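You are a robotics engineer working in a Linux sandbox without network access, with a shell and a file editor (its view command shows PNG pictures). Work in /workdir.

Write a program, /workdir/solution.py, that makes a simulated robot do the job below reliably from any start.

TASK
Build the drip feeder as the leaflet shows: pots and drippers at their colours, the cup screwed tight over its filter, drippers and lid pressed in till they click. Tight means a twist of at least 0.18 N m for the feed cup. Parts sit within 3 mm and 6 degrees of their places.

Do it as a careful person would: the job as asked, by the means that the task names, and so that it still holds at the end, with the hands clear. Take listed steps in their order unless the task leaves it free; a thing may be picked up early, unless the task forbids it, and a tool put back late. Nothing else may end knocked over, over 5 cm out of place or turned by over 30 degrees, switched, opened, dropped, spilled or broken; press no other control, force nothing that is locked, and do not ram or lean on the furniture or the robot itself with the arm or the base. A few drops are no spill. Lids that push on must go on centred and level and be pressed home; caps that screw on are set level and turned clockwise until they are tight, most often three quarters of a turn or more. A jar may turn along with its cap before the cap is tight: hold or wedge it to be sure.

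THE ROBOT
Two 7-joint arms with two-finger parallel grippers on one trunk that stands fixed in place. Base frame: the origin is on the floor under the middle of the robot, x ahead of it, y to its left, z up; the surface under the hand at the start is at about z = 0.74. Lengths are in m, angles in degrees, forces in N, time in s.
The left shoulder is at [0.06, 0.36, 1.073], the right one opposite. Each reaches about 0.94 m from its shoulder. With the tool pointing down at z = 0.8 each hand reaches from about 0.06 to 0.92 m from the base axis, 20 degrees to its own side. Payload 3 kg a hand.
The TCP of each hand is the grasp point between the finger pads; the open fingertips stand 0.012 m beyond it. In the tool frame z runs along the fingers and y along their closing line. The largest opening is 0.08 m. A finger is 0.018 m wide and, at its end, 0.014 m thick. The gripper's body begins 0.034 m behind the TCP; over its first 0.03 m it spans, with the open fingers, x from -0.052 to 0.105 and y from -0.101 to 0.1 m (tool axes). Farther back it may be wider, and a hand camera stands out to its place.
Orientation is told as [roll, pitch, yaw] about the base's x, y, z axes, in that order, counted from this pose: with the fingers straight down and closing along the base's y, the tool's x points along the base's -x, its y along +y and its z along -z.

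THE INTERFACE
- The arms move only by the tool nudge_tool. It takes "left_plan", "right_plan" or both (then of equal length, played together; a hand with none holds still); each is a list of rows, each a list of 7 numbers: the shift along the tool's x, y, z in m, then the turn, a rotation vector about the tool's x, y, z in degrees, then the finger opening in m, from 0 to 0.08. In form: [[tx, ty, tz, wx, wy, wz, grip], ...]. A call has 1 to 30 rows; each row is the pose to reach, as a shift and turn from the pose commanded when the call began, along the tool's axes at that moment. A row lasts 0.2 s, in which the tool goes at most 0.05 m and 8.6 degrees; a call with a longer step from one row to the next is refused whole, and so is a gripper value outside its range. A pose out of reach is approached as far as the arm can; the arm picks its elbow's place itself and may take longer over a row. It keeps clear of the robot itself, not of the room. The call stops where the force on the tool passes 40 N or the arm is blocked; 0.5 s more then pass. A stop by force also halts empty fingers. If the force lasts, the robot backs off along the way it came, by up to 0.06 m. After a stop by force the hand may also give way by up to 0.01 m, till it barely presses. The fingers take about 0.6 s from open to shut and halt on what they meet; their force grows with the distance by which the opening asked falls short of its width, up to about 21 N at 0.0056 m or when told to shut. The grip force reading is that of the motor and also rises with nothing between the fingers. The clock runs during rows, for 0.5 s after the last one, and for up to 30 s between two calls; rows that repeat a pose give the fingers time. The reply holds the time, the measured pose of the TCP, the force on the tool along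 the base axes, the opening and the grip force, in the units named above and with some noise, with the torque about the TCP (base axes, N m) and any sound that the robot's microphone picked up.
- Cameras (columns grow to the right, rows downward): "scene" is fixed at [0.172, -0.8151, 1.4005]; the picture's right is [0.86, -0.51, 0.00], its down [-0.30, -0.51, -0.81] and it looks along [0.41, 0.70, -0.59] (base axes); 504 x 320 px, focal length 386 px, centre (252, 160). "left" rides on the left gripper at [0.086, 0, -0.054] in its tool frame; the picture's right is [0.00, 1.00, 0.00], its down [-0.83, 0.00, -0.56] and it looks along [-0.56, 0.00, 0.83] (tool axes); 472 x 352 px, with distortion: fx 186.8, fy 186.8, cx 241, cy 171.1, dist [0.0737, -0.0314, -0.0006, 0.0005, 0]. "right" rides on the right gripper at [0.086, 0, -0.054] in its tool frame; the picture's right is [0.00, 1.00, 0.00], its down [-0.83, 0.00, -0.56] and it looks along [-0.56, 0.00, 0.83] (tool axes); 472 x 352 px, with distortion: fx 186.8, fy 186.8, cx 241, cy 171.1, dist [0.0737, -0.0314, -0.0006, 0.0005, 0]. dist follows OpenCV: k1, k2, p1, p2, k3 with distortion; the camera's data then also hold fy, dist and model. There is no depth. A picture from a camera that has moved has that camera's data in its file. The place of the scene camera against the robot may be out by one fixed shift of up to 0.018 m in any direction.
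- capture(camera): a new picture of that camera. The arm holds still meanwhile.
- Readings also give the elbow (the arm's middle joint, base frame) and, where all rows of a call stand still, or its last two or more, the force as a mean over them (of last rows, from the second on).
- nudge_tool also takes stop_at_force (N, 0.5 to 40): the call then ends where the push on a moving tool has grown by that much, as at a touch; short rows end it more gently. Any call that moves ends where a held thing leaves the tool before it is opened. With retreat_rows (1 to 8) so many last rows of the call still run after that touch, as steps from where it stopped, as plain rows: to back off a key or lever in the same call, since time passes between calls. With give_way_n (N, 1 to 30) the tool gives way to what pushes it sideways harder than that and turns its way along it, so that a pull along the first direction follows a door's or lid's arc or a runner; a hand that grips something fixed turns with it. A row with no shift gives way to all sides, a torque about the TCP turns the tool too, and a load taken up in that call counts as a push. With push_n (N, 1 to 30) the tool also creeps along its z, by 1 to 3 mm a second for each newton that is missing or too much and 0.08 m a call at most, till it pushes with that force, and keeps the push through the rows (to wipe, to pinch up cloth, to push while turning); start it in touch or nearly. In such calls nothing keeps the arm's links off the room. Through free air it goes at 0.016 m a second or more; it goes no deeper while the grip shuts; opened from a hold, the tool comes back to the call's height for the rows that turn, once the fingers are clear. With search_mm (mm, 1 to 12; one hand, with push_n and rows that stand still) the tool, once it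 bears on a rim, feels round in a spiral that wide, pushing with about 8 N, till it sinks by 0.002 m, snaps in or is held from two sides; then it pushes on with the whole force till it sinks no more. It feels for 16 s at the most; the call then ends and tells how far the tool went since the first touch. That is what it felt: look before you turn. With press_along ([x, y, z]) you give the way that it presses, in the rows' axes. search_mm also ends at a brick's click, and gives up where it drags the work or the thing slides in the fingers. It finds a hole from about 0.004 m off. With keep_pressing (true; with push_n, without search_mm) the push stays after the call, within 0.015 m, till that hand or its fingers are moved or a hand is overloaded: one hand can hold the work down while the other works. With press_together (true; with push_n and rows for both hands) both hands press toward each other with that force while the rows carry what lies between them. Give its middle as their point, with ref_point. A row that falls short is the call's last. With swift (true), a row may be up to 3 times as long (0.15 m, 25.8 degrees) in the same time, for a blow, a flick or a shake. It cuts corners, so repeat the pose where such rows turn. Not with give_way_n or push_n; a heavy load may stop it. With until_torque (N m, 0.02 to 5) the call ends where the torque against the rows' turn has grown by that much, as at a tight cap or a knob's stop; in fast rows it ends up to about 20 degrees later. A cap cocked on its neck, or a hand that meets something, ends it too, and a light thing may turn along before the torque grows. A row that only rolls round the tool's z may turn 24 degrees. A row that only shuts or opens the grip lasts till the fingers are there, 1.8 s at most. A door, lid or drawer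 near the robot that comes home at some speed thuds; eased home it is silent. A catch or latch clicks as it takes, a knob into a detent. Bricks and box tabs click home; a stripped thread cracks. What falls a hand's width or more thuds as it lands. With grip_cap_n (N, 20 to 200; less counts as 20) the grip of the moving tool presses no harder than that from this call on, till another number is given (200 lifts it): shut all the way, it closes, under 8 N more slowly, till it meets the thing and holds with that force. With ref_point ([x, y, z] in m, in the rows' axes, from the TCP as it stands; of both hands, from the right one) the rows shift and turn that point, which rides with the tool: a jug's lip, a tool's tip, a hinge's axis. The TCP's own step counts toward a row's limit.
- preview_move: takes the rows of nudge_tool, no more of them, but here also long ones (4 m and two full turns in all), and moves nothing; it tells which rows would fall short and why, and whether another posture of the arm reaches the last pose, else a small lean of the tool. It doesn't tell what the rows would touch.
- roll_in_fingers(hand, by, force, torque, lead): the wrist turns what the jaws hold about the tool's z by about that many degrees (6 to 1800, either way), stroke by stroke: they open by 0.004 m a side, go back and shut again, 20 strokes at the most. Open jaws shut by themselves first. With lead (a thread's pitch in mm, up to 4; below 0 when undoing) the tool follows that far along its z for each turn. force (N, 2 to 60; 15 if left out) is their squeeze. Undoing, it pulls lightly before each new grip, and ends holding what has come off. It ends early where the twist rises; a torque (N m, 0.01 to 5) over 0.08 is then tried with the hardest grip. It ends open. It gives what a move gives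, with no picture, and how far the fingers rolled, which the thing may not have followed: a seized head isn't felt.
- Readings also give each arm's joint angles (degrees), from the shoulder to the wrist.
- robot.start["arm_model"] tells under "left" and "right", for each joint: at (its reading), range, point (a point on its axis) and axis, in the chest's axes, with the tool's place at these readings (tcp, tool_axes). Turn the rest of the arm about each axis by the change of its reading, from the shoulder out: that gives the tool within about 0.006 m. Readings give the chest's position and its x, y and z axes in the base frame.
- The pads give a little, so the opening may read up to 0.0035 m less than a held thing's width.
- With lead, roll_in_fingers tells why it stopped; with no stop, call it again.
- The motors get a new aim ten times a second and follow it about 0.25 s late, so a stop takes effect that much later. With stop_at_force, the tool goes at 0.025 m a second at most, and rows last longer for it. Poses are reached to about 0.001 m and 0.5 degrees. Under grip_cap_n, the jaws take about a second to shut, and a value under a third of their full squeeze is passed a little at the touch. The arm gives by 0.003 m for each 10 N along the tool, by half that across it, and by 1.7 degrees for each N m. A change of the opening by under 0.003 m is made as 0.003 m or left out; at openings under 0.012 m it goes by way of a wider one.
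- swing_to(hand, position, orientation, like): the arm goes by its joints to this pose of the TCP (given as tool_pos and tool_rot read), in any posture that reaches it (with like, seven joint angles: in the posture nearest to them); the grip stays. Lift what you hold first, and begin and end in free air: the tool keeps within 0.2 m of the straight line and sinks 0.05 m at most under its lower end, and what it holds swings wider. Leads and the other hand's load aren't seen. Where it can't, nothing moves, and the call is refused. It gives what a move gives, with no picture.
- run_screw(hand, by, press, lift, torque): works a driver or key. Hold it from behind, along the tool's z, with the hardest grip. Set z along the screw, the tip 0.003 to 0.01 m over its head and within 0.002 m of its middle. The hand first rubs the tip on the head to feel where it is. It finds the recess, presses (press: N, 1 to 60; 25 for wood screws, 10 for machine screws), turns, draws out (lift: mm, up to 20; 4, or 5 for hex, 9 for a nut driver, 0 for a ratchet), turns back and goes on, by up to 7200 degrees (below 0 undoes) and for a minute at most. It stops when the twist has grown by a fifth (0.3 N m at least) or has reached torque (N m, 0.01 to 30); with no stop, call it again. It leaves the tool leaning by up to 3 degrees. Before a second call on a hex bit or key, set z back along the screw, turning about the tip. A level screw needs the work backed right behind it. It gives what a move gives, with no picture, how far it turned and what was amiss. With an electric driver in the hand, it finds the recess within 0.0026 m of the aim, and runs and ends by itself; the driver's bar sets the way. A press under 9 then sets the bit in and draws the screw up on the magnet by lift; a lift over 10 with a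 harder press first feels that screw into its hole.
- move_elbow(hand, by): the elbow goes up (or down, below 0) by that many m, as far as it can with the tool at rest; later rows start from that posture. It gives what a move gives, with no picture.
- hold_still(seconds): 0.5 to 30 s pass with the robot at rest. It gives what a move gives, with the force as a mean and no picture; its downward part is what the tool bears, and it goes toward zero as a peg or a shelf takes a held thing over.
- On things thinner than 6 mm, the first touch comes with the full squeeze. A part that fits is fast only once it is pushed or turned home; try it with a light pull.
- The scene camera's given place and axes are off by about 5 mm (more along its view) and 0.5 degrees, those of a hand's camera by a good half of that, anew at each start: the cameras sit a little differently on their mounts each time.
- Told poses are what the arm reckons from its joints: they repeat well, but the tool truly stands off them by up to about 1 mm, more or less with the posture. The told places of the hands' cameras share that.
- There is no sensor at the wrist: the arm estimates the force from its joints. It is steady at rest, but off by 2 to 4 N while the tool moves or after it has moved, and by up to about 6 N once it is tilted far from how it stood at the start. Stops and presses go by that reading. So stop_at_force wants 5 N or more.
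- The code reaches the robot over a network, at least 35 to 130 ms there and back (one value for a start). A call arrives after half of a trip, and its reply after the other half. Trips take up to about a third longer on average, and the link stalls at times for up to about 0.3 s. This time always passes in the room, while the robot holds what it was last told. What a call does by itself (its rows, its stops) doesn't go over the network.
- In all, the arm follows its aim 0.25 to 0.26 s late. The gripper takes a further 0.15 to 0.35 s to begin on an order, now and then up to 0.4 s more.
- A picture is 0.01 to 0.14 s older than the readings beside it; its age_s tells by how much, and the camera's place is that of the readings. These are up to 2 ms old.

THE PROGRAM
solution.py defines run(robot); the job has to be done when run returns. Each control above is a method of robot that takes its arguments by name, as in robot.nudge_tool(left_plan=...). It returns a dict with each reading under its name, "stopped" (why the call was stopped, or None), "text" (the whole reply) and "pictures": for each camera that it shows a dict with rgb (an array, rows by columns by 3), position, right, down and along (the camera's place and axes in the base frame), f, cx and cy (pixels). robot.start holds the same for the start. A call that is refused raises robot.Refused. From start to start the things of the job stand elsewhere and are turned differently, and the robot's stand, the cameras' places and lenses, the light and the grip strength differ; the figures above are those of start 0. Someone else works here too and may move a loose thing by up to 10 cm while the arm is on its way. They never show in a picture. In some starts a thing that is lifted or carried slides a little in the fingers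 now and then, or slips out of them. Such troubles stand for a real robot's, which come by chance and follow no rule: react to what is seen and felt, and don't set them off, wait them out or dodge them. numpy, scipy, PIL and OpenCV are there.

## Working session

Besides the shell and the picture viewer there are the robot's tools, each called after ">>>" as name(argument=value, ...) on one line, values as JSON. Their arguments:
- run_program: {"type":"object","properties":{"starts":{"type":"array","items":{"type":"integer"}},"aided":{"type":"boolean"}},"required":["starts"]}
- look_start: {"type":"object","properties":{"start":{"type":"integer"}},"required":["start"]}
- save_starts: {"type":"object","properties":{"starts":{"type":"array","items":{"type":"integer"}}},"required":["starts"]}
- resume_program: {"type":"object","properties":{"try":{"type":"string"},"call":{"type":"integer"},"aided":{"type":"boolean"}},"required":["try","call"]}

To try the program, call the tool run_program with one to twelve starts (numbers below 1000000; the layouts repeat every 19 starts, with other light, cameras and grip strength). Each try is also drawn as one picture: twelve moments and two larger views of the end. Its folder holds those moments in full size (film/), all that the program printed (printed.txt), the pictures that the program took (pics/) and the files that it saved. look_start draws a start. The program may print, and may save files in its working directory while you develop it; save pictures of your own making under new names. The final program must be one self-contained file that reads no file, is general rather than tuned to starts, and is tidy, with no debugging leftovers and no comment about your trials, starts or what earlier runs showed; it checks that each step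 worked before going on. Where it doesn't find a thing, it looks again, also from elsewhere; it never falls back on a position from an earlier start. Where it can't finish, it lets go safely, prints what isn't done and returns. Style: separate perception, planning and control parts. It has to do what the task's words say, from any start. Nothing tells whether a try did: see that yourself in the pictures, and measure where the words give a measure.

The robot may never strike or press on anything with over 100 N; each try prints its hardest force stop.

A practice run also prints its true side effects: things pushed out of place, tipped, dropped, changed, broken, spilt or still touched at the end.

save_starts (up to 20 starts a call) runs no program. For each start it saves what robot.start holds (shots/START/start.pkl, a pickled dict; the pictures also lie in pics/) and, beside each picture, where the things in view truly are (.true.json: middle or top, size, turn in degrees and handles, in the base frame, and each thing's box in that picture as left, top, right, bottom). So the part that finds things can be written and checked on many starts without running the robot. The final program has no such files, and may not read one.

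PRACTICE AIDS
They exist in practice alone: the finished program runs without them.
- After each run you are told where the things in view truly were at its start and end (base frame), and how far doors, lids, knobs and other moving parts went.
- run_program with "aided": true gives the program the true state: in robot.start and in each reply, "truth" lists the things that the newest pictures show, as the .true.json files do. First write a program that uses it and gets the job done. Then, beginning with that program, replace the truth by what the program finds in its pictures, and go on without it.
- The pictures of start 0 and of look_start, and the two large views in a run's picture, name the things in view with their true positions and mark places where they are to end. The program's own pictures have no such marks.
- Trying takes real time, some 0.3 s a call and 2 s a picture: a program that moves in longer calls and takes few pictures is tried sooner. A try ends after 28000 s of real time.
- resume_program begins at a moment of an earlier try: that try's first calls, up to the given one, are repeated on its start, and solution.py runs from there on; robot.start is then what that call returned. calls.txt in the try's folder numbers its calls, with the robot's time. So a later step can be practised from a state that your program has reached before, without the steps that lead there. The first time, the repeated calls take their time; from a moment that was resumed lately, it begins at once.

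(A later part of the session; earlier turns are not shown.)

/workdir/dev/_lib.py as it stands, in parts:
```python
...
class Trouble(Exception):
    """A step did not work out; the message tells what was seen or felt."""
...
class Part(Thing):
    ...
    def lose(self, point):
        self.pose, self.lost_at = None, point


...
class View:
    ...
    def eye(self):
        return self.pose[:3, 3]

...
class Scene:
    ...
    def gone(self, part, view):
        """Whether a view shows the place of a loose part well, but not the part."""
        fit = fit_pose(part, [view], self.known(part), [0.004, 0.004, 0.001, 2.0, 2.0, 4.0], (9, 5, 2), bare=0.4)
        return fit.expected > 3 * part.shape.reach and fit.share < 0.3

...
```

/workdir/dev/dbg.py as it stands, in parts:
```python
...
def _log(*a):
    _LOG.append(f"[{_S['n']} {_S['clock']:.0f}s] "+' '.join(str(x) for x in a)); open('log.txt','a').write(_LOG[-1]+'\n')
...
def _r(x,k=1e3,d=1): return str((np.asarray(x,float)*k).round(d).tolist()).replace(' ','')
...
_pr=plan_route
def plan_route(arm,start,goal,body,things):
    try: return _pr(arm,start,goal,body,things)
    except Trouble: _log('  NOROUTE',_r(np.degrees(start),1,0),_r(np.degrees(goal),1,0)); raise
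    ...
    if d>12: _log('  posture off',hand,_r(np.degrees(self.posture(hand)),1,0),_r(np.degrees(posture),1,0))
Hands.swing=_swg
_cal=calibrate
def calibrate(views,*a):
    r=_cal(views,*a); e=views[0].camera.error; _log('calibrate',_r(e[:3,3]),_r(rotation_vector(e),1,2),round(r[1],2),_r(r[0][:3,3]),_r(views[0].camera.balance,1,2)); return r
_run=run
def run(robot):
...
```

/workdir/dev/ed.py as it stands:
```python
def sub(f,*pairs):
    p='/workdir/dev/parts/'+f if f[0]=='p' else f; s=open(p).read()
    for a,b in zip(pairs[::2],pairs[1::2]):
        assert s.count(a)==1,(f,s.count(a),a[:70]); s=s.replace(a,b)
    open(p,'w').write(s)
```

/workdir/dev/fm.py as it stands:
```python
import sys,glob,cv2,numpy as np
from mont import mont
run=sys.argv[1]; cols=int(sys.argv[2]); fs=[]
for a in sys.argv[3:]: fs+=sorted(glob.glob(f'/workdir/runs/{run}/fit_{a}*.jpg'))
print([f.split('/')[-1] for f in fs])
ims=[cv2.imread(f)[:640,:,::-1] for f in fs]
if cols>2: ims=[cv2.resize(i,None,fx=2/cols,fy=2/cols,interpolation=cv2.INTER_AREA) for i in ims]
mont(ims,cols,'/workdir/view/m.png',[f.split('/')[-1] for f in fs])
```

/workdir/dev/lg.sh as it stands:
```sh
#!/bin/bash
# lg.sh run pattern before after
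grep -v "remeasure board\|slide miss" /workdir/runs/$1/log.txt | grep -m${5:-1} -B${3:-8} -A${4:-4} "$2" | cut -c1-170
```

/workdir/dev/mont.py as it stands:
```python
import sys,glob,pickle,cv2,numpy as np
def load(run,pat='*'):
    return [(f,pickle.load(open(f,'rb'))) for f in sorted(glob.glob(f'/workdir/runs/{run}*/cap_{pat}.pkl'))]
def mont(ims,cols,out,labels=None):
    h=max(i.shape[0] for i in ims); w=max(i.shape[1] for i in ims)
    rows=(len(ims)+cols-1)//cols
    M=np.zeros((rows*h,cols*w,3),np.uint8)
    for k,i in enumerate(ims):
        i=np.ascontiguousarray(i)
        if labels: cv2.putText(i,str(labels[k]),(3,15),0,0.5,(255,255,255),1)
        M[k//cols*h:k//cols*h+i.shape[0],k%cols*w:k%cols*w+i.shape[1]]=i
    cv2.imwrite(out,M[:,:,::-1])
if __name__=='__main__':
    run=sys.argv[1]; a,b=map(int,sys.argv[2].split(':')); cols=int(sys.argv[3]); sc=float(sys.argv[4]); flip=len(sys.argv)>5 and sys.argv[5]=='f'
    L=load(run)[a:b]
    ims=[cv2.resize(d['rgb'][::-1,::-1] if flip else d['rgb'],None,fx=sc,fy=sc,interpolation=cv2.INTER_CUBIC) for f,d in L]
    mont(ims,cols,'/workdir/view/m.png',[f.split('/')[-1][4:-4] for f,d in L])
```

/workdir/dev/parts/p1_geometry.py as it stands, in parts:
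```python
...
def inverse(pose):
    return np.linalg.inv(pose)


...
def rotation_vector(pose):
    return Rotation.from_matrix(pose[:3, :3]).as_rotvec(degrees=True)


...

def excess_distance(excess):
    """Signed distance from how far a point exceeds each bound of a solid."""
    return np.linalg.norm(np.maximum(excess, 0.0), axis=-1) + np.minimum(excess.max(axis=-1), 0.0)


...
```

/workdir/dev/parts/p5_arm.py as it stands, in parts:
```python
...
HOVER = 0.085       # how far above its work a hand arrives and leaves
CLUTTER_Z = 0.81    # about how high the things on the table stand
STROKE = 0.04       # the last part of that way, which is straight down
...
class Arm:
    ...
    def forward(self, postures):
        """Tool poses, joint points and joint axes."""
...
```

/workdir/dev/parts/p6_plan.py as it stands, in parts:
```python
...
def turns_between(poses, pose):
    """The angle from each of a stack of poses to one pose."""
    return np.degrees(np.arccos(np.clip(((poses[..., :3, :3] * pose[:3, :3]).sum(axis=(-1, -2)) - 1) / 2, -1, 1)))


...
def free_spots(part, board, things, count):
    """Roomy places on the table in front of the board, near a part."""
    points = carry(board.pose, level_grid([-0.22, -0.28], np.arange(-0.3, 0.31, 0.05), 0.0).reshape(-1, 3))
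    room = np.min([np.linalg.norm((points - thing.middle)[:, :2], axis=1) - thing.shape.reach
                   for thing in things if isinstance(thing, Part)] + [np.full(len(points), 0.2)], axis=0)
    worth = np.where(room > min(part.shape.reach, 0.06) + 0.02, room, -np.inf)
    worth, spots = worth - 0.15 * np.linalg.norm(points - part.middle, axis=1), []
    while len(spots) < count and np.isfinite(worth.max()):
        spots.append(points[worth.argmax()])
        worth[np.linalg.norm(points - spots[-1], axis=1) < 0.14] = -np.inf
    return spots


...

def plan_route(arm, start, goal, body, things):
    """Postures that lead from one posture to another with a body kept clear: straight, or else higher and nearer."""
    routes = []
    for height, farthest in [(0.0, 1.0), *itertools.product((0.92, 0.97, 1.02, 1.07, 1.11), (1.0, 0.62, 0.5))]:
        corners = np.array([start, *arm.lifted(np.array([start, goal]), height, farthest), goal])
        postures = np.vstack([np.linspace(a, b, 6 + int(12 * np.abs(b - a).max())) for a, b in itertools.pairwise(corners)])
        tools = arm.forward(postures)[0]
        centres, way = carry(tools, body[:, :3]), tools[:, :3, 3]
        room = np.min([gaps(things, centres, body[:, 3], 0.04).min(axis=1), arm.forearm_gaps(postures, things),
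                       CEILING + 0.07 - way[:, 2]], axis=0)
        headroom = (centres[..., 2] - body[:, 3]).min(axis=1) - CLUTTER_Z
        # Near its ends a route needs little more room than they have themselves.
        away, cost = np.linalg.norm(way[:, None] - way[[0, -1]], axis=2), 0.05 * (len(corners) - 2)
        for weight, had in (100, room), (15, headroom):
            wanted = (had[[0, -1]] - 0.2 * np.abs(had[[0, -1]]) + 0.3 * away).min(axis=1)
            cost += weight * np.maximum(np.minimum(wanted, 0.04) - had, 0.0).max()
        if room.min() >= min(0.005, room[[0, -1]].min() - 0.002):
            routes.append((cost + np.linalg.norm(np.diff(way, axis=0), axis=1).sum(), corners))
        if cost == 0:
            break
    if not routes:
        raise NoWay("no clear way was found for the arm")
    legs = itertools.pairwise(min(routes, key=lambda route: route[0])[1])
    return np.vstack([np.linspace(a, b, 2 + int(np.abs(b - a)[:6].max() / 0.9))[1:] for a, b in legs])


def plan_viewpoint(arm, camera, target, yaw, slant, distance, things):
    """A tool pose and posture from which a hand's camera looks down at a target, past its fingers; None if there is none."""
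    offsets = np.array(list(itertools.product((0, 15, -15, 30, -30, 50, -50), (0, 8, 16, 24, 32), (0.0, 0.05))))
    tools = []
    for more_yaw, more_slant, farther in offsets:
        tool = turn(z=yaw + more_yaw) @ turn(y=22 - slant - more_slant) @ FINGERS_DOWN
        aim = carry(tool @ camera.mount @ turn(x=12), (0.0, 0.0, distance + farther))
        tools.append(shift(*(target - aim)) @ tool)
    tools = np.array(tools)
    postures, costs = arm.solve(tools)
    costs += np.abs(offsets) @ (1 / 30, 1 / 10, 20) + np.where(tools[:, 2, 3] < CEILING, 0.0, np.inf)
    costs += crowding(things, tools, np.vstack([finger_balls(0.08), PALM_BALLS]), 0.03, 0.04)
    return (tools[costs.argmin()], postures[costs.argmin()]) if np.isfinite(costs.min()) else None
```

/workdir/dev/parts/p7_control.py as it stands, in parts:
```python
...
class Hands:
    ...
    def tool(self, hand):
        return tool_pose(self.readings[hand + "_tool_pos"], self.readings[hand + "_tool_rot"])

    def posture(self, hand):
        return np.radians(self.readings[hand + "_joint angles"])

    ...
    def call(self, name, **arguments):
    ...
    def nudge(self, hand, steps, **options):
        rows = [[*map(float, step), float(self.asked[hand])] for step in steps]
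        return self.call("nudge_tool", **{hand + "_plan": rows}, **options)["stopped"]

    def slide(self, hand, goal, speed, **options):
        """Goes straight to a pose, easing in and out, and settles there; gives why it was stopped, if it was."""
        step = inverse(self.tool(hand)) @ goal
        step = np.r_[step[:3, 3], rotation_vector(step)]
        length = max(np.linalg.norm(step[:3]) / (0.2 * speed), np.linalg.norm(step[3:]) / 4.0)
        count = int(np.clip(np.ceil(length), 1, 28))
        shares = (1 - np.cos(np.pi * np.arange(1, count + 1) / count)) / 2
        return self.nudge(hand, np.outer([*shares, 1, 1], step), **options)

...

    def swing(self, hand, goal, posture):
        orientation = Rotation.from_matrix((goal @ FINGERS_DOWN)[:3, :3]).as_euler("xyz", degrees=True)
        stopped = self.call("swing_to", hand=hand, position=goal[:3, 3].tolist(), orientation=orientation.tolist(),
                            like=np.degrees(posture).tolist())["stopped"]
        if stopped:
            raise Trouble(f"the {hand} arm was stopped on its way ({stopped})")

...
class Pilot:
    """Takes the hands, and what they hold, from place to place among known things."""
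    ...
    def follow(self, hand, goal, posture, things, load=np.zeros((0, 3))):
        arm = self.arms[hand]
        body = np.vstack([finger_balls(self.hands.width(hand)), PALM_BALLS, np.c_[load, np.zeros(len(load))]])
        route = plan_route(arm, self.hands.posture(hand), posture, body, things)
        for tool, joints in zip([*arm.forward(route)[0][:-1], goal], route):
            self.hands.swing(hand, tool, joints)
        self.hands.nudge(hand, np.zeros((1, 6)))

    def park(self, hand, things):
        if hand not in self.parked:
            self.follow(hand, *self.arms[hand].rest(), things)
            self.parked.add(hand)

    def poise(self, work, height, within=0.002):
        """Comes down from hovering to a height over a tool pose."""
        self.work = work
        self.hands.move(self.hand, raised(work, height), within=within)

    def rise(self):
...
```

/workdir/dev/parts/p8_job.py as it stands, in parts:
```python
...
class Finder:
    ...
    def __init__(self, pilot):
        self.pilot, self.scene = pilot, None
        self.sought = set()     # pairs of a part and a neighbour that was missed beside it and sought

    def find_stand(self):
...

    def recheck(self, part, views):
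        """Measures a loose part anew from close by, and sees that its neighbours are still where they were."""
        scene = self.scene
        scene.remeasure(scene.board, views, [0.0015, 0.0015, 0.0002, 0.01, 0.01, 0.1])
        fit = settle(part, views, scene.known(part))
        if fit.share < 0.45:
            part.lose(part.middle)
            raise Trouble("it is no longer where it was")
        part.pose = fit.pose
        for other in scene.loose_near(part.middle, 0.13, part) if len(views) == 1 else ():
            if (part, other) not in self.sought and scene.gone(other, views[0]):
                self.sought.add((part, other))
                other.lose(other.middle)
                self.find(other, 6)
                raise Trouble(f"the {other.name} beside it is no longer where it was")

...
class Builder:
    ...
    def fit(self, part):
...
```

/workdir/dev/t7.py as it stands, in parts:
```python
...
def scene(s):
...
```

```bash
cd /workdir/dev; ./lg.sh 021_start53 "no longer" 8 24; ls ../runs/021_start53 | grep fit_1[0-9] | tr '\n' ' '
```

```text
[92 135s]   settle yellow dripper 0.56 0.0 [0.1,-0.2,0.3] ERR[0.6,-2.3,0.3] tilt 77.0/77
[98 146s] EXP lifted 3 yellow dripper light 1 0.0211 16.8
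[103 157s]     nudge [0.5904, -0.2521, 0.9302] [-0.6, -0.1, -2.6] 0.0502 heard: thud
[105 161s] EXP dropped [0.6,-0.276,0.919] -> [ 0.609 -0.296  0.748] 21.7
[114 170s]  search yellow dripper 0.65 [0.608,-0.296,0.749] 77 ERR[-0.7,-0.4,1.0] tilt 77.0/77
[114 170s] PLAN yellow dripper right c2.6 tilt7 lean70 w21/35 final=False 3.9s
[119 180s]   settle yellow dripper 0.45 0.0 [-1.4,-0.2,-0.6] ERR[-2.1,-0.6,0.4] tilt 77.0/77
[122 182s]   settle yellow dripper 0.37 0.0 [0.2,0.0,-0.2] ERR[-1.9,-0.6,0.2] tilt 77.0/77
[122 182s] EXP trouble it is no longer where it was
[132 194s]  search yellow dripper 0.71 [0.608,-0.297,0.749] 77 ERR[-0.7,-0.6,0.9] tilt 77.0/77
[132 194s] PLAN yellow dripper right c2.7 tilt7 lean70 w21/35 final=False 3.8s
[137 203s]   settle yellow dripper 0.35 0.0 [-1.2,0.3,-0.5] ERR[-1.9,-0.4,0.4] tilt 77.0/77
[137 203s] EXP trouble it is no longer where it was
[146 212s]  search yellow dripper 0.63 [0.608,-0.297,0.749] 77 ERR[-0.6,-0.6,0.6] tilt 77.0/77
[146 212s] PLAN yellow dripper right c2.7 tilt7 lean70 w21/35 final=False 3.6s
[151 222s]   settle yellow dripper 0.52 0.1 [-0.7,0.3,-0.5] ERR[-1.3,-0.3,0.0] tilt 86.0/77
[154 224s]   settle yellow dripper 0.35 0.0 [-1.3,-0.5,0.3] ERR[-2.6,-0.7,0.3] tilt 77.0/77
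[154 224s] EXP trouble it is no longer where it was
[164 236s]  search yellow dripper 0.66 [0.609,-0.296,0.749] 77 ERR[-0.5,-0.4,0.6] tilt 77.0/77
[164 236s] PLAN yellow dripper right c2.8 tilt7 lean70 w21/35 final=False 3.7s
[169 245s]   settle yellow dripper 0.38 0.0 [-1.0,-0.1,-0.2] ERR[-1.5,-0.5,0.4] tilt 77.0/77
[169 245s] EXP trouble it is no longer where it was
[178 254s]  search yellow dripper 0.66 [0.609,-0.296,0.749] 77 ERR[-0.5,-0.4,0.5] tilt 77.0/77
[178 254s] PLAN yellow dripper right c2.7 tilt7 lean70 w21/35 final=False 3.7s
[183 263s]   settle yellow dripper 0.63 0.0 [0.5,0.4,-0.1] ERR[0.0,0.0,0.5] tilt 77.0/77
[186 266s]   settle yellow dripper 0.55 0.0 [-0.4,-0.2,-0.0] ERR[-0.4,-0.2,0.5] tilt 77.0/77
[191 275s] EXP lifted 8 yellow dripper light 0 0.0208 38.8
[196 284s]     nudge [0.5901, -0.2518, 0.9296] [0.7, 0.4, -1.7] 0.0498 heard: thud
[198 289s] EXP dropped [0.602,-0.272,0.918] -> [ 0.522 -0.193  0.748] 112.2
[207 298s]  search yellow dripper 0.78 [0.521,-0.194,0.748] 77 ERR[-0.6,-0.6,0.5] tilt 77.0/77
[207 298s] PLAN yellow dripper right c0.7 tilt3 lean80 w21/35 final=False 3.6s
[212 308s]   settle yellow dripper 0.83 0.0 [-1.1,-0.5,-0.3] ERR[-1.7,-1.2,0.2] tilt 77.0/77
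[215 311s]   settle yellow dripper 0.84 0.0 [-0.0,-0.1,0.1] ERR[-1.7,-1.2,0.4] tilt 77.0/77
fit_118_part.jpg fit_121_part.jpg fit_136_part.jpg fit_150_part.jpg fit_153_part.jpg fit_168_part.jpg fit_182_part.jpg fit_185_part.jpg 
```

```bash
cd /workdir/dev; python3 fm.py 021_start53 2 118_part 121_part 136_part 153_part
```

```text
['fit_118_part.jpg', 'fit_121_part.jpg', 'fit_136_part.jpg', 'fit_153_part.jpg']
```

View /workdir/view/m.png

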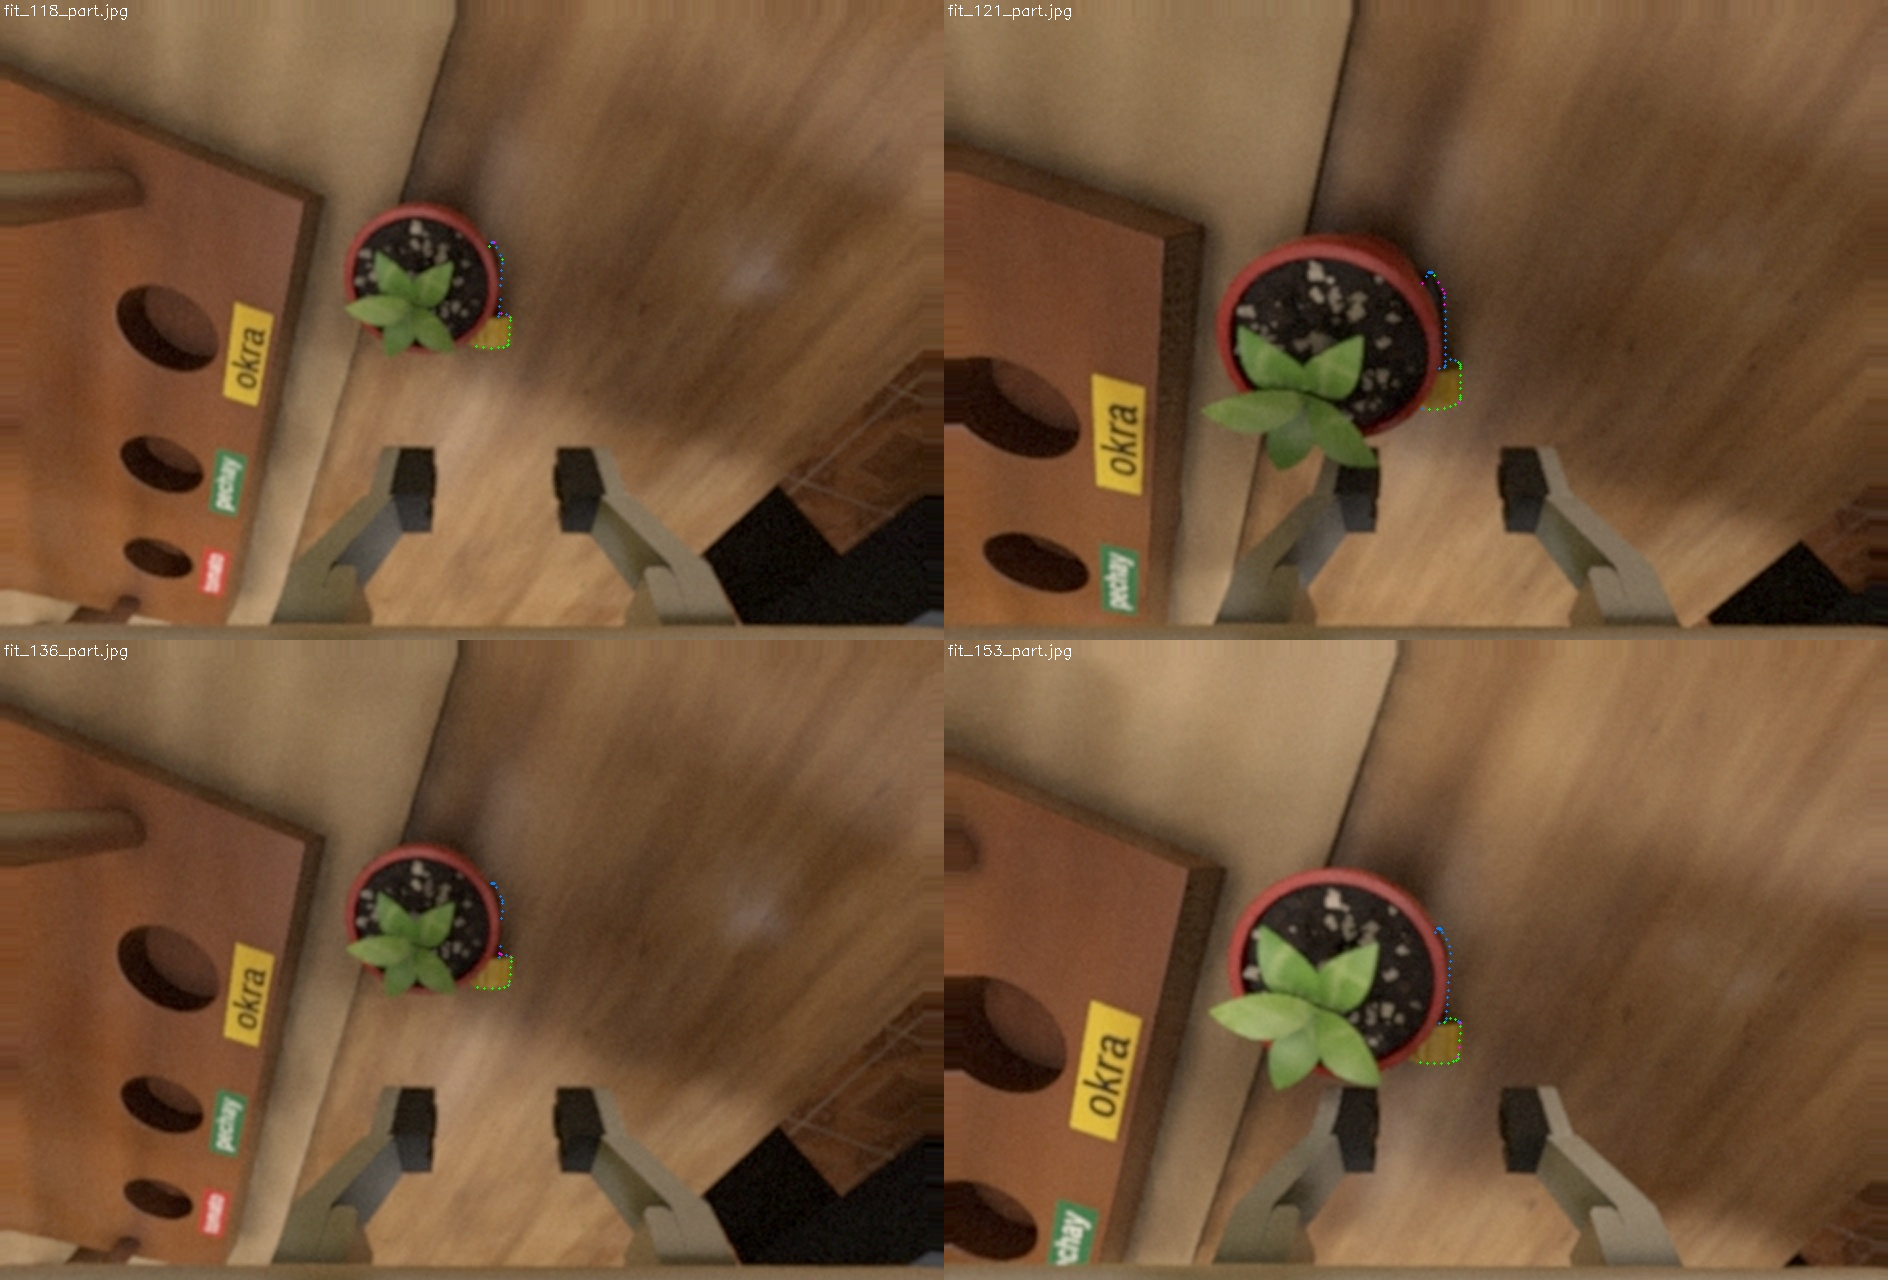

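```bash
cd /workdir/dev; export OMP_NUM_THREADS=1 OPENBLAS_NUM_THREADS=1; cat > e1.py <<'E'
from ed import sub
sub('p8_job.py','''        self.sought = set()     # pairs of a part and a neighbour that was missed beside it and sought
''','''        self.missed = {}        # where each part was last expected but not seen
''',
'''    def recheck(self, part, views):''','''    def miss(self, part):
        self.missed[part] = part.middle
        part.lose(part.middle)

    def hard_to_see(self, part):
        """Whether a part has been missed at its place, and then been found there after all."""
        return part in self.missed and np.linalg.norm(self.missed[part] - part.middle) < 0.01

    def recheck(self, part, views):''',
'''        if fit.share < 0.45:
            part.lose(part.middle)
            raise Trouble("it is no longer where it was")
        part.pose = fit.pose
''','''        if fit.share > 0.45:
            part.pose = fit.pose
        elif not self.hard_to_see(part) or fit.share < 0.15:
            self.miss(part)
            raise Trouble("it is no longer where it was")
''',
'''            if (part, other) not in self.sought and scene.gone(other, views[0]):
                self.sought.add((part, other))
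                other.lose(other.middle)
''','''            if not self.hard_to_see(other) and scene.gone(other, views[0]):
                self.miss(other)
''')
sub('p7_control.py','''    def swing(self, hand, goal, posture):''','''    def glide(self, hand, tools):
        """Follows a run of tool poses, one to a row."""
        steps = inverse(self.tool(hand)) @ tools
        stopped = self.nudge(hand, [np.r_[step[:3, 3], rotation_vector(step)] for step in steps])
        if stopped:
            raise Trouble(f"the {hand} arm was stopped on its way ({stopped})")

    def swing(self, hand, goal, posture):''',
'''        for tool, joints in zip([*arm.forward(route)[0][:-1], goal], route):
            self.hands.swing(hand, tool, joints)
        self.hands.nudge(hand, np.zeros((1, 6)))
''','''        for tool, joints in zip([*arm.forward(route)[0][:-1], goal], route):
            if not len(load) or not self.carry_gently(hand, joints):
                self.hands.swing(hand, tool, joints)
        self.hands.nudge(hand, np.zeros((1, 6)))

    def carry_gently(self, hand, posture):
        """Goes toward a posture more slowly than a swing does; gives whether the arm has come near it."""
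        for tools in plan_glides(self.arms[hand], self.hands.posture(hand), posture):
            self.hands.glide(hand, tools)
            miss = inverse(self.hands.tool(hand)) @ tools[-1]
            if np.linalg.norm(miss[:3, 3]) > 0.01 or np.linalg.norm(rotation_vector(miss)) > 4:
                return False
        return np.abs(self.hands.posture(hand) - posture).max() < 0.45
''',
'route = plan_route(arm, self.hands.posture(hand), posture, body, things)','route = plan_route(arm, self.hands.posture(hand), posture, body, things, len(load) > 0)')
sub('p6_plan.py','''def plan_route(arm, start, goal, body, things):
    """Postures that lead from one posture to another with a body kept clear: straight, or else higher and nearer."""
''','''def plan_route(arm, start, goal, body, things, laden):
    """Postures that lead from one posture to another with a body kept clear: straight, or else higher and nearer.

    An empty hand also keeps well above the table; a laden one stays low, so that nothing can fall far.
    """
''',
'for weight, had in (100, room), (15, headroom):','for weight, had in (100, room), (0 if laden else 15, headroom):',
'''def plan_viewpoint(''','''def plan_glides(arm, start, goal):
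    """Runs of tool poses from one posture to another, each eased in and out and short enough for one call."""
    tools = arm.forward(np.linspace(start, goal, 31))[0]
    steps = inverse(tools[:-1]) @ tools[1:]
    rows = 30 * max(np.linalg.norm(steps[:, :3, 3], axis=1).max() / (0.2 * CARRYING_SPEED),
                    turns_between(steps, np.eye(4)).max() / 4.7, 0.1)
    runs = int(np.ceil(rows / 30))
    for run in range(runs):
        yield arm.forward(start + np.outer((run + eased(int(np.ceil(rows / runs)))) / runs, goal - start))[0]


def plan_viewpoint(''')
sub('p6_plan.py','''for thing in things if isinstance(thing, Part)] + [np.full(len(points), 0.2)], axis=0)''','''for thing in things if isinstance(thing, Part)] + [np.full(len(points), 0.13)], axis=0)''',
'''    worth, spots = worth - 0.15 * np.linalg.norm(points - part.middle, axis=1), []''',
'''    worth, spots = worth - 0.15 * np.linalg.norm(points - part.middle, axis=1) + 0.2 * points[:, 0], []''')
sub('p5_arm.py','''CLUTTER_Z =''','''CARRYING_SPEED = 0.09   # in m/s, on average
CLUTTER_Z =''')
sub('p1_geometry.py','''def excess_distance(''','''def eased(count):
    """So many shares of a way, which set out and arrive gently."""
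    return (1 - np.cos(np.pi * np.arange(1, count + 1) / count)) / 2


def excess_distance(''')
sub('p7_control.py','''        count = int(np.clip(np.ceil(length), 1, 28))
        shares = (1 - np.cos(np.pi * np.arange(1, count + 1) / count)) / 2
''','''        shares = eased(int(np.clip(np.ceil(length), 1, 28)))
''')
sub('dbg.py','''def plan_route(arm,start,goal,body,things):
    try: return _pr(arm,start,goal,body,things)''','''def plan_route(arm,start,goal,*a):
    try: return _pr(arm,start,goal,*a)''',
'Hands.swing=_swg','''Hands.swing=_swg
_cg=Pilot.carry_gently
def _cgg(self,hand,posture):
    ok=_cg(self,hand,posture); _log('      carry',ok,_r(self.hands.tool(hand)[:3,3],1,3),_r(np.degrees(self.hands.posture(hand)-posture),1,0)); return ok
Pilot.carry_gently=_cgg''')
E
python3 e1.py; ./mk.sh; sed -i 's/remeasure board\\|slide miss/remeasure board\\|slide miss\\|carry True/' lg.sh; cat lg.sh
```

```text
#!/bin/bash
# lg.sh run pattern before after
grep -v "remeasure board\|slide miss\|carry True" /workdir/runs/$1/log.txt | grep -m${5:-1} -B${3:-8} -A${4:-4} "$2" | cut -c1-170
```

>>> run_program(starts=[42,46,41,48,53,55,39,56], aided=true)

```text
start 42: the program ran to its end; ended at 1072 s after 626 calls; force stops 0; side effects: none; picture: runs/022_start42/film.png
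truly, at the start (base frame, m): red seedling pot middle [0.527, -0.231, 0.778], turned -111.0 degrees; green seedling pot middle [0.593, 0.185, 0.778], turned 86.0 degrees; yellow seedling pot middle [0.721, 0.327, 0.778], turned -89.0 degrees; blue feed rail middle [0.903, -0.1, 0.766], turned -90.0 degrees; feed filter middle [0.822, 0.286, 0.755], turned 17.0 degrees; red dripper middle [0.814, 0.12, 0.757], turned 12.0 degrees; green dripper middle [0.71, -0.43, 0.757], turned 88.0 degrees; yellow dripper middle [0.808, -0.336, 0.757], turned 135.0 degrees; feed cup middle [0.791, -0.411, 0.794], turned -105.0 degrees; orange cup lid middle [0.872, 0.178, 0.763], turned -96.0 degrees
truly, at the end (base frame, m): red seedling pot middle [0.735, -0.014, 0.795], turned 173.0 degrees; green seedling pot middle [0.734, -0.099, 0.795], turned -173.0 degrees; yellow seedling pot middle [0.734, -0.183, 0.795], turned 38.0 degrees; blue feed rail middle [0.782, -0.099, 0.87], turned -90.0 degrees; red dripper middle [0.75, -0.013, 0.87], turned -3.0 degrees; green dripper middle [0.749, -0.098, 0.87], turned -167.0 degrees; yellow dripper middle [0.749, -0.183, 0.87], turned 173.0 degrees; feed cup middle [0.809, -0.099, 0.92], turned 126.0 degrees; orange cup lid middle [0.808, -0.099, 0.972], turned -122.0 degrees
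yellow pot: there is no room for the hand
yellow pot: there is no room for the hand
rail: the stand is not seen where it was
filter: there is no room for the hand

start 46: the program ran to its end; ended at 665 s after 416 calls; force stops 14, the hardest at 66 N; side effects: none; picture: runs/022_start46/film.png
truly, at the start (base frame, m): red seedling pot middle [0.598, -0.32, 0.787], turned 38.0 degrees; green seedling pot middle [0.525, 0.119, 0.787], turned 18.0 degrees; yellow seedling pot middle [0.488, 0.235, 0.778], turned -22.0 degrees; blue feed rail middle [0.753, -0.1, 0.766], turned -90.0 degrees; feed filter middle [0.64, 0.2, 0.764], turned -90.0 degrees; red dripper middle [0.64, 0.12, 0.773], turned -90.0 degrees; green dripper middle [0.573, -0.38, 0.757], turned 44.0 degrees; yellow dripper middle [0.682, -0.304, 0.757], turned 51.0 degrees; feed cup middle [0.672, -0.417, 0.794], turned 79.0 degrees; orange cup lid middle [0.708, 0.153, 0.763], turned 109.0 degrees; feeder stand middle [0.607, -0.1, 0.807], turned -90.0 degrees; feeder board middle [0.66, -0.1, 0.756], turned -90.0 degrees; muslin middle [0.597, -0.693, 0.757], its own corners [[0.703, -0.629, 0.741], [0.662, -0.735, 0.741], [0.624, -0.835, 0.761], [0.45, -0.622, 0.741]], 38% lying open
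truly, at the end (base frame, m): red seedling pot middle [0.583, -0.015, 0.795], turned 20.0 degrees; green seedling pot middle [0.582, -0.101, 0.795], turned 78.0 degrees; yellow seedling pot middle [0.583, -0.185, 0.795], turned -172.0 degrees; blue feed rail middle [0.631, -0.1, 0.87], turned -90.0 degrees; feed filter middle [0.64, 0.2, 0.764], turned -90.0 degrees; red dripper middle [0.598, -0.015, 0.87], turned 148.0 degrees; green dripper middle [0.598, -0.1, 0.87], turned -82.0 degrees; yellow dripper middle [0.682, -0.304, 0.757], turned 51.0 degrees; feed cup middle [0.698, -0.381, 0.794], turned 78.0 degrees; orange cup lid middle [0.708, 0.153, 0.763], turned 109.0 degrees; muslin middle [0.597, -0.693, 0.757], its own corners [[0.703, -0.629, 0.741], [0.662, -0.735, 0.741], [0.624, -0.835, 0.761], [0.45, -0.622, 0.741]], 38% lying open
 (the readings are from after the stop); the commanded pose is now the measured one)
yellow dripper: the right hand ended 33 mm short (stopped in row 4 (right hand): the force on the tool passed its limit at 41 N (the readings are from after the stop); the commanded pose is now the measured one)
yellow dripper: the right hand ended 33 mm short (stopped in row 4 (right hand): the force on the tool passed its limit at 58 N (the readings are from after the stop); the commanded pose is now the measured one)
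yellow dripper: the right hand ended 32 mm short (stopped in row 4 (right hand): the force on the tool passed its limit at 66 N (the readings are from after the stop); the commanded pose is now the measured one)
yellow dripper: the right hand ended 31 mm short (stopped in row 4 (right hand): the force on the tool passed its limit at 65 N (the readings are from after the stop); the commanded pose is now the measured one)
yellow dripper: the right hand ended 32 mm short (stopped in row 4 (right hand): the force on the tool passed its limit at 63 N (the readings are from after the stop); the commanded pose is now the measured one)
yellow dripper: the right hand ended 31 mm short (stopped in row 4 (right hand): the force on the tool passed its limit at 55 N (the readings are from after the stop); the commanded pose is now the measured one)
yellow dripper: the right hand ended 31 mm short (stopped in row 4 (right hand): the force on the tool passed its limit at 53 N (the readings are from after the stop); the commanded pose is now the measured one)
yellow dripper: the right hand ended 29 mm short (stopped in row 4 (right hand): the force on the tool passed its limit at 44 N (the readings are from after the stop); the commanded pose is now the measured one)
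yellow dripper: the right hand ended 29 mm short (stopped in row 4 (right hand): the force on the tool passed its limit at 57 N (the readings are from after the stop); the commanded pose is now the measured one)
yellow dripper: the right hand ended 27 mm short (stopped in row 4 (right hand): the force on the tool passed its limit at 57 N (the readings are from after the stop); the commanded pose is now the measured one)
yellow dripper: the right hand ended 26 mm short (stopped in row 4 (right hand): the force on the tool passed its limit at 45 N (the readings are from after the stop); the commanded pose is now the measured one)
the yellow dripper could not be fitted; not done: yellow dripper, filter, cup, lid

start 41: the program ran to its end; ended at 835 s after 487 calls; force stops 0; side effects: none; picture: runs/022_start41/film.png
truly, at the start (base frame, m): red seedling pot middle [0.71, -0.32, 0.787], turned -90.0 degrees; green seedling pot middle [0.638, 0.097, 0.778], turned 16.0 degrees; yellow seedling pot middle [0.671, 0.201, 0.787], turned -69.0 degrees; blue feed rail middle [0.913, -0.302, 0.766], turned -94.0 degrees; feed filter middle [0.784, 0.248, 0.764], turned -111.0 degrees; red dripper middle [0.792, 0.181, 0.757], turned 170.0 degrees; green dripper middle [0.599, -0.351, 0.748], turned -173.0 degrees; yellow dripper middle [0.814, -0.303, 0.757], turned 38.0 degrees; feed cup middle [0.806, -0.442, 0.794], turned 81.0 degrees; orange cup lid middle [0.864, 0.157, 0.763], turned -54.0 degrees; feeder stand middle [0.757, -0.1, 0.807], turned -90.0 degrees
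truly, at the end (base frame, m): red seedling pot middle [0.733, -0.015, 0.795], turned -179.0 degrees; green seedling pot middle [0.732, -0.1, 0.795], turned -139.0 degrees; yellow seedling pot middle [0.733, -0.185, 0.795], turned 136.0 degrees; blue feed rail middle [0.781, -0.1, 0.87], turned -90.0 degrees; red dripper middle [0.748, -0.015, 0.87], turned -14.0 degrees; green dripper middle [0.748, -0.1, 0.87], turned 169.0 degrees; yellow dripper middle [0.748, -0.185, 0.87], turned -146.0 degrees; feed cup middle [0.807, -0.1, 0.92], turned 70.0 degrees; orange cup lid middle [0.806, -0.1, 0.972], turned -82.0 degrees
green pot: it stuck 14 mm over its seat

start 48: the program ran to its end; ended at 847 s after 499 calls; force stops 0; side effects: none; picture: runs/022_start48/film.png
truly, at the start (base frame, m): red seedling pot middle [0.6, -0.347, 0.787], turned 29.0 degrees; green seedling pot middle [0.493, 0.128, 0.778], turned -45.0 degrees; yellow seedling pot middle [0.607, 0.228, 0.787], turned 170.0 degrees; blue feed rail middle [0.803, -0.1, 0.766], turned -90.0 degrees; feed filter middle [0.729, 0.191, 0.764], turned 153.0 degrees; red dripper middle [0.69, 0.12, 0.773], turned -90.0 degrees; green dripper middle [0.515, -0.372, 0.748], turned -59.0 degrees; yellow dripper middle [0.69, -0.32, 0.773], turned -90.0 degrees; feed cup middle [0.695, -0.4, 0.794], turned -90.0 degrees; orange cup lid middle [0.795, 0.103, 0.763], turned 77.0 degrees; feeder stand middle [0.656, -0.1, 0.807], turned -90.0 degrees; feeder board middle [0.71, -0.1, 0.756], turned -90.0 degrees
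truly, at the end (base frame, m): red seedling pot middle [0.63, -0.017, 0.795], turned -44.0 degrees; green seedling pot middle [0.63, -0.102, 0.795], turned -135.0 degrees; yellow seedling pot middle [0.631, -0.186, 0.795], turned 5.0 degrees; blue feed rail middle [0.679, -0.101, 0.87], turned -89.0 degrees; red dripper middle [0.645, -0.016, 0.87], turned -56.0 degrees; green dripper middle [0.646, -0.101, 0.87], turned -124.0 degrees; yellow dripper middle [0.647, -0.186, 0.87], turned -101.0 degrees; feed cup middle [0.705, -0.1, 0.92], turned -100.0 degrees; orange cup lid middle [0.704, -0.1, 0.972], turned 23.0 degrees
red dripper: it stuck 12 mm over its seat
lid: the grasp failed, -0 mm short and 0 mm wide
lid: it is no longer where it was

start 53: the program ran to its end; ended at 953 s after 575 calls; force stops 0; side effects: none; picture: runs/022_start53/film.png
truly, at the start (base frame, m): red seedling pot middle [0.638, -0.303, 0.778], turned -46.0 degrees; green seedling pot middle [0.638, 0.074, 0.778], turned -137.0 degrees; yellow seedling pot middle [0.593, 0.159, 0.765], turned 91.0 degrees; blue feed rail middle [0.903, -0.15, 0.766], turned -90.0 degrees; feed filter middle [0.816, 0.171, 0.764], turned -50.0 degrees; red dripper middle [0.815, 0.111, 0.757], turned -93.0 degrees; green dripper middle [0.608, -0.447, 0.748], turned 76.0 degrees; yellow dripper middle [0.824, -0.358, 0.757], turned -155.0 degrees; feed cup middle [0.81, -0.431, 0.794], turned -37.0 degrees; orange cup lid middle [0.912, 0.114, 0.763], turned 85.0 degrees; feeder stand middle [0.757, -0.15, 0.807], turned -90.0 degrees
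truly, at the end (base frame, m): red seedling pot middle [0.732, -0.065, 0.795], turned -110.0 degrees; green seedling pot middle [0.731, -0.149, 0.795], turned 72.0 degrees; yellow seedling pot middle [0.733, -0.234, 0.795], turned 36.0 degrees; blue feed rail middle [0.781, -0.149, 0.87], turned -90.0 degrees; red dripper middle [0.748, -0.065, 0.87], turned -13.0 degrees; green dripper middle [0.748, -0.15, 0.87], turned -142.0 degrees; yellow dripper middle [0.748, -0.235, 0.87], turned 19.0 degrees; feed cup middle [0.807, -0.149, 0.92], turned 130.0 degrees; orange cup lid middle [0.806, -0.149, 0.972], turned 123.0 degrees
yellow pot: it slipped out of the fingers
rail: the stand is not seen where it was
yellow dripper: it slipped out of the fingers
yellow dripper: it slipped out of the fingers

start 55: the program ran to its end; ended at 785 s after 452 calls; force stops 0; side effects: none; picture: runs/022_start55/film.png
truly, at the start (base frame, m): red seedling pot middle [0.56, -0.37, 0.787], turned -90.0 degrees; green seedling pot middle [0.514, 0.101, 0.787], turned 43.0 degrees; yellow seedling pot middle [0.373, 0.107, 0.778], turned -2.0 degrees; blue feed rail middle [0.753, -0.15, 0.766], turned -90.0 degrees; feed filter middle [0.644, 0.172, 0.764], turned 77.0 degrees; red dripper middle [0.649, 0.096, 0.757], turned -143.0 degrees; green dripper middle [0.468, -0.407, 0.748], turned 69.0 degrees; yellow dripper middle [0.666, -0.394, 0.757], turned 104.0 degrees; feed cup middle [0.667, -0.474, 0.794], turned -118.0 degrees; orange cup lid middle [0.767, 0.155, 0.763], turned 1.0 degrees; feeder stand middle [0.607, -0.15, 0.807], turned -90.0 degrees; feeder board middle [0.66, -0.15, 0.756], turned -90.0 degrees
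truly, at the end (base frame, m): red seedling pot middle [0.583, -0.065, 0.795], turned -92.0 degrees; green seedling pot middle [0.583, -0.15, 0.795], turned 146.0 degrees; yellow seedling pot middle [0.583, -0.234, 0.795], turned -151.0 degrees; blue feed rail middle [0.631, -0.15, 0.87], turned -90.0 degrees; red dripper middle [0.598, -0.065, 0.87], turned -56.0 degrees; green dripper middle [0.598, -0.15, 0.87], turned -39.0 degrees; yellow dripper middle [0.598, -0.235, 0.87], turned -77.0 degrees; feed cup middle [0.657, -0.15, 0.92], turned 153.0 degrees; orange cup lid middle [0.656, -0.15, 0.972], turned -91.0 degrees

start 39: the program ran to its end; ended at 817 s after 494 calls; force stops 0; side effects: none; picture: runs/022_start39/film.png
truly, at the start (base frame, m): red seedling pot middle [0.531, -0.328, 0.787], turned -34.0 degrees; green seedling pot middle [0.56, 0.12, 0.787], turned -90.0 degrees; yellow seedling pot middle [0.528, 0.244, 0.787], turned 144.0 degrees; blue feed rail middle [0.753, -0.1, 0.766], turned -90.0 degrees; feed filter middle [0.624, 0.242, 0.764], turned -36.0 degrees; red dripper middle [0.686, 0.181, 0.757], turned 3.0 degrees; green dripper middle [0.471, -0.414, 0.748], turned 176.0 degrees; yellow dripper middle [0.677, -0.339, 0.757], turned 80.0 degrees; feed cup middle [0.617, -0.451, 0.794], turned -61.0 degrees; orange cup lid middle [0.741, 0.149, 0.763], turned -91.0 degrees; feeder stand middle [0.607, -0.1, 0.807], turned -90.0 degrees; feeder board middle [0.66, -0.1, 0.756], turned -90.0 degrees
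truly, at the end (base frame, m): red seedling pot middle [0.583, -0.016, 0.795], turned -146.0 degrees; green seedling pot middle [0.582, -0.099, 0.795], turned -105.0 degrees; yellow seedling pot middle [0.582, -0.185, 0.795], turned -5.0 degrees; blue feed rail middle [0.631, -0.1, 0.87], turned -90.0 degrees; red dripper middle [0.598, -0.015, 0.87], turned -62.0 degrees; green dripper middle [0.598, -0.1, 0.87], turned -118.0 degrees; yellow dripper middle [0.598, -0.185, 0.87], turned -79.0 degrees; feed cup middle [0.657, -0.1, 0.92], turned 166.0 degrees; orange cup lid middle [0.656, -0.1, 0.972], turned 43.0 degrees; muslin middle [0.597, -0.693, 0.757], its own corners [[0.703, -0.629, 0.741], [0.662, -0.735, 0.741], [0.624, -0.835, 0.761], [0.45, -0.622, 0.741]], 38% lying open
red pot: it is no longer where it was

start 56: the program ran to its end; ended at 964 s after 565 calls; force stops 0; side effects: none; picture: runs/022_start56/film.png
truly, at the start (base frame, m): red seedling pot middle [0.372, -0.046, 0.778], turned -6.0 degrees; green seedling pot middle [0.58, 0.267, 0.787], turned -36.0 degrees; yellow seedling pot middle [0.517, 0.37, 0.787], turned 35.0 degrees; blue feed rail middle [0.753, 0.05, 0.766], turned -90.0 degrees; feed filter middle [0.699, 0.395, 0.764], turned -150.0 degrees; red dripper middle [0.636, 0.357, 0.757], turned -12.0 degrees; green dripper middle [0.577, -0.232, 0.757], turned 53.0 degrees; yellow dripper middle [0.675, -0.195, 0.757], turned -177.0 degrees; feed cup middle [0.645, -0.25, 0.794], turned -90.0 degrees; orange cup lid middle [0.72, 0.28, 0.763], turned -90.0 degrees; feeder stand middle [0.606, 0.05, 0.807], turned -90.0 degrees; feeder board middle [0.66, 0.05, 0.756], turned -90.0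 degrees
truly, at the end (base frame, m): red seedling pot middle [0.583, 0.135, 0.795], turned 163.0 degrees; green seedling pot middle [0.583, 0.05, 0.795], turned -125.0 degrees; yellow seedling pot middle [0.583, -0.035, 0.795], turned 90.0 degrees; blue feed rail middle [0.631, 0.05, 0.87], turned -90.0 degrees; red dripper middle [0.598, 0.135, 0.87], turned -45.0 degrees; green dripper middle [0.598, 0.05, 0.87], turned -112.0 degrees; yellow dripper middle [0.598, -0.035, 0.87], turned -102.0 degrees; feed cup middle [0.657, 0.05, 0.92], turned 3.0 degrees; orange cup lid middle [0.656, 0.05, 0.972], turned -136.0 degrees; muslin middle [0.596, -0.544, 0.757], its own corners [[0.703, -0.48, 0.741], [0.662, -0.585, 0.741], [0.623, -0.685, 0.761], [0.449, -0.472, 0.741]], 38% lying open
red pot: it slipped out of the fingers
lid: it slipped out of the fingers
```

```bash
cd /workdir; ls; ls dev dev/parts; wc -l dev/parts/*; ls runs | tail -20
```

```text
__pycache__
dev
pics
runs
shots
solution.py
start0
view
dev:
_lib.py
ba.py
base.py
c1.py
c2.py
cal005.pkl
colours.pkl
data.py
dbg.py
dump.py
e1.py
e2.py
e3.py
e4.py
e5.py
e6.py
e7.py
e8.py
ed.py
exp.py
expB.py
fm.py
found.pkl
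kin.py
lg.sh
m2.py
m3.py
meas.py
mini.py
mk.sh
model8.py
mont.py
o1.txt
ov.py
parts
r1.py
r2.py
r3.py
r4.py
r5.py
r6.py
r7.py
rp.py
s1.py
sf.py
t1.py
t2.py
t3.out
t3.py
t4.py
t5.py
t6.py
t7.py
t8.py
x1.py

dev/parts:
p0_head.py
p1_geometry.py
p2_models.py
p3_view.py
p4_fit.py
p4_search.py
p4_world.py
p5_arm.py
p6_plan.py
p7_control.py
p8_job.py
    30 dev/parts/p0_head.py
   186 dev/parts/p1_geometry.py
   220 dev/parts/p2_models.py
   105 dev/parts/p3_view.py
   146 dev/parts/p4_fit.py
   201 dev/parts/p4_search.py
    78 dev/parts/p4_world.py
   149 dev/parts/p5_arm.py
   290 dev/parts/p6_plan.py
   196 dev/parts/p7_control.py
   429 dev/parts/p8_job.py
  2030 total
020_start46
020_start47
020_start48
020_start49
020_start50
020_start53
020_start54
020_start55
021_start46
021_start51
021_start53
021_start55
022_start39
022_start41
022_start42
022_start46
022_start48
022_start53
022_start55
022_start56
```

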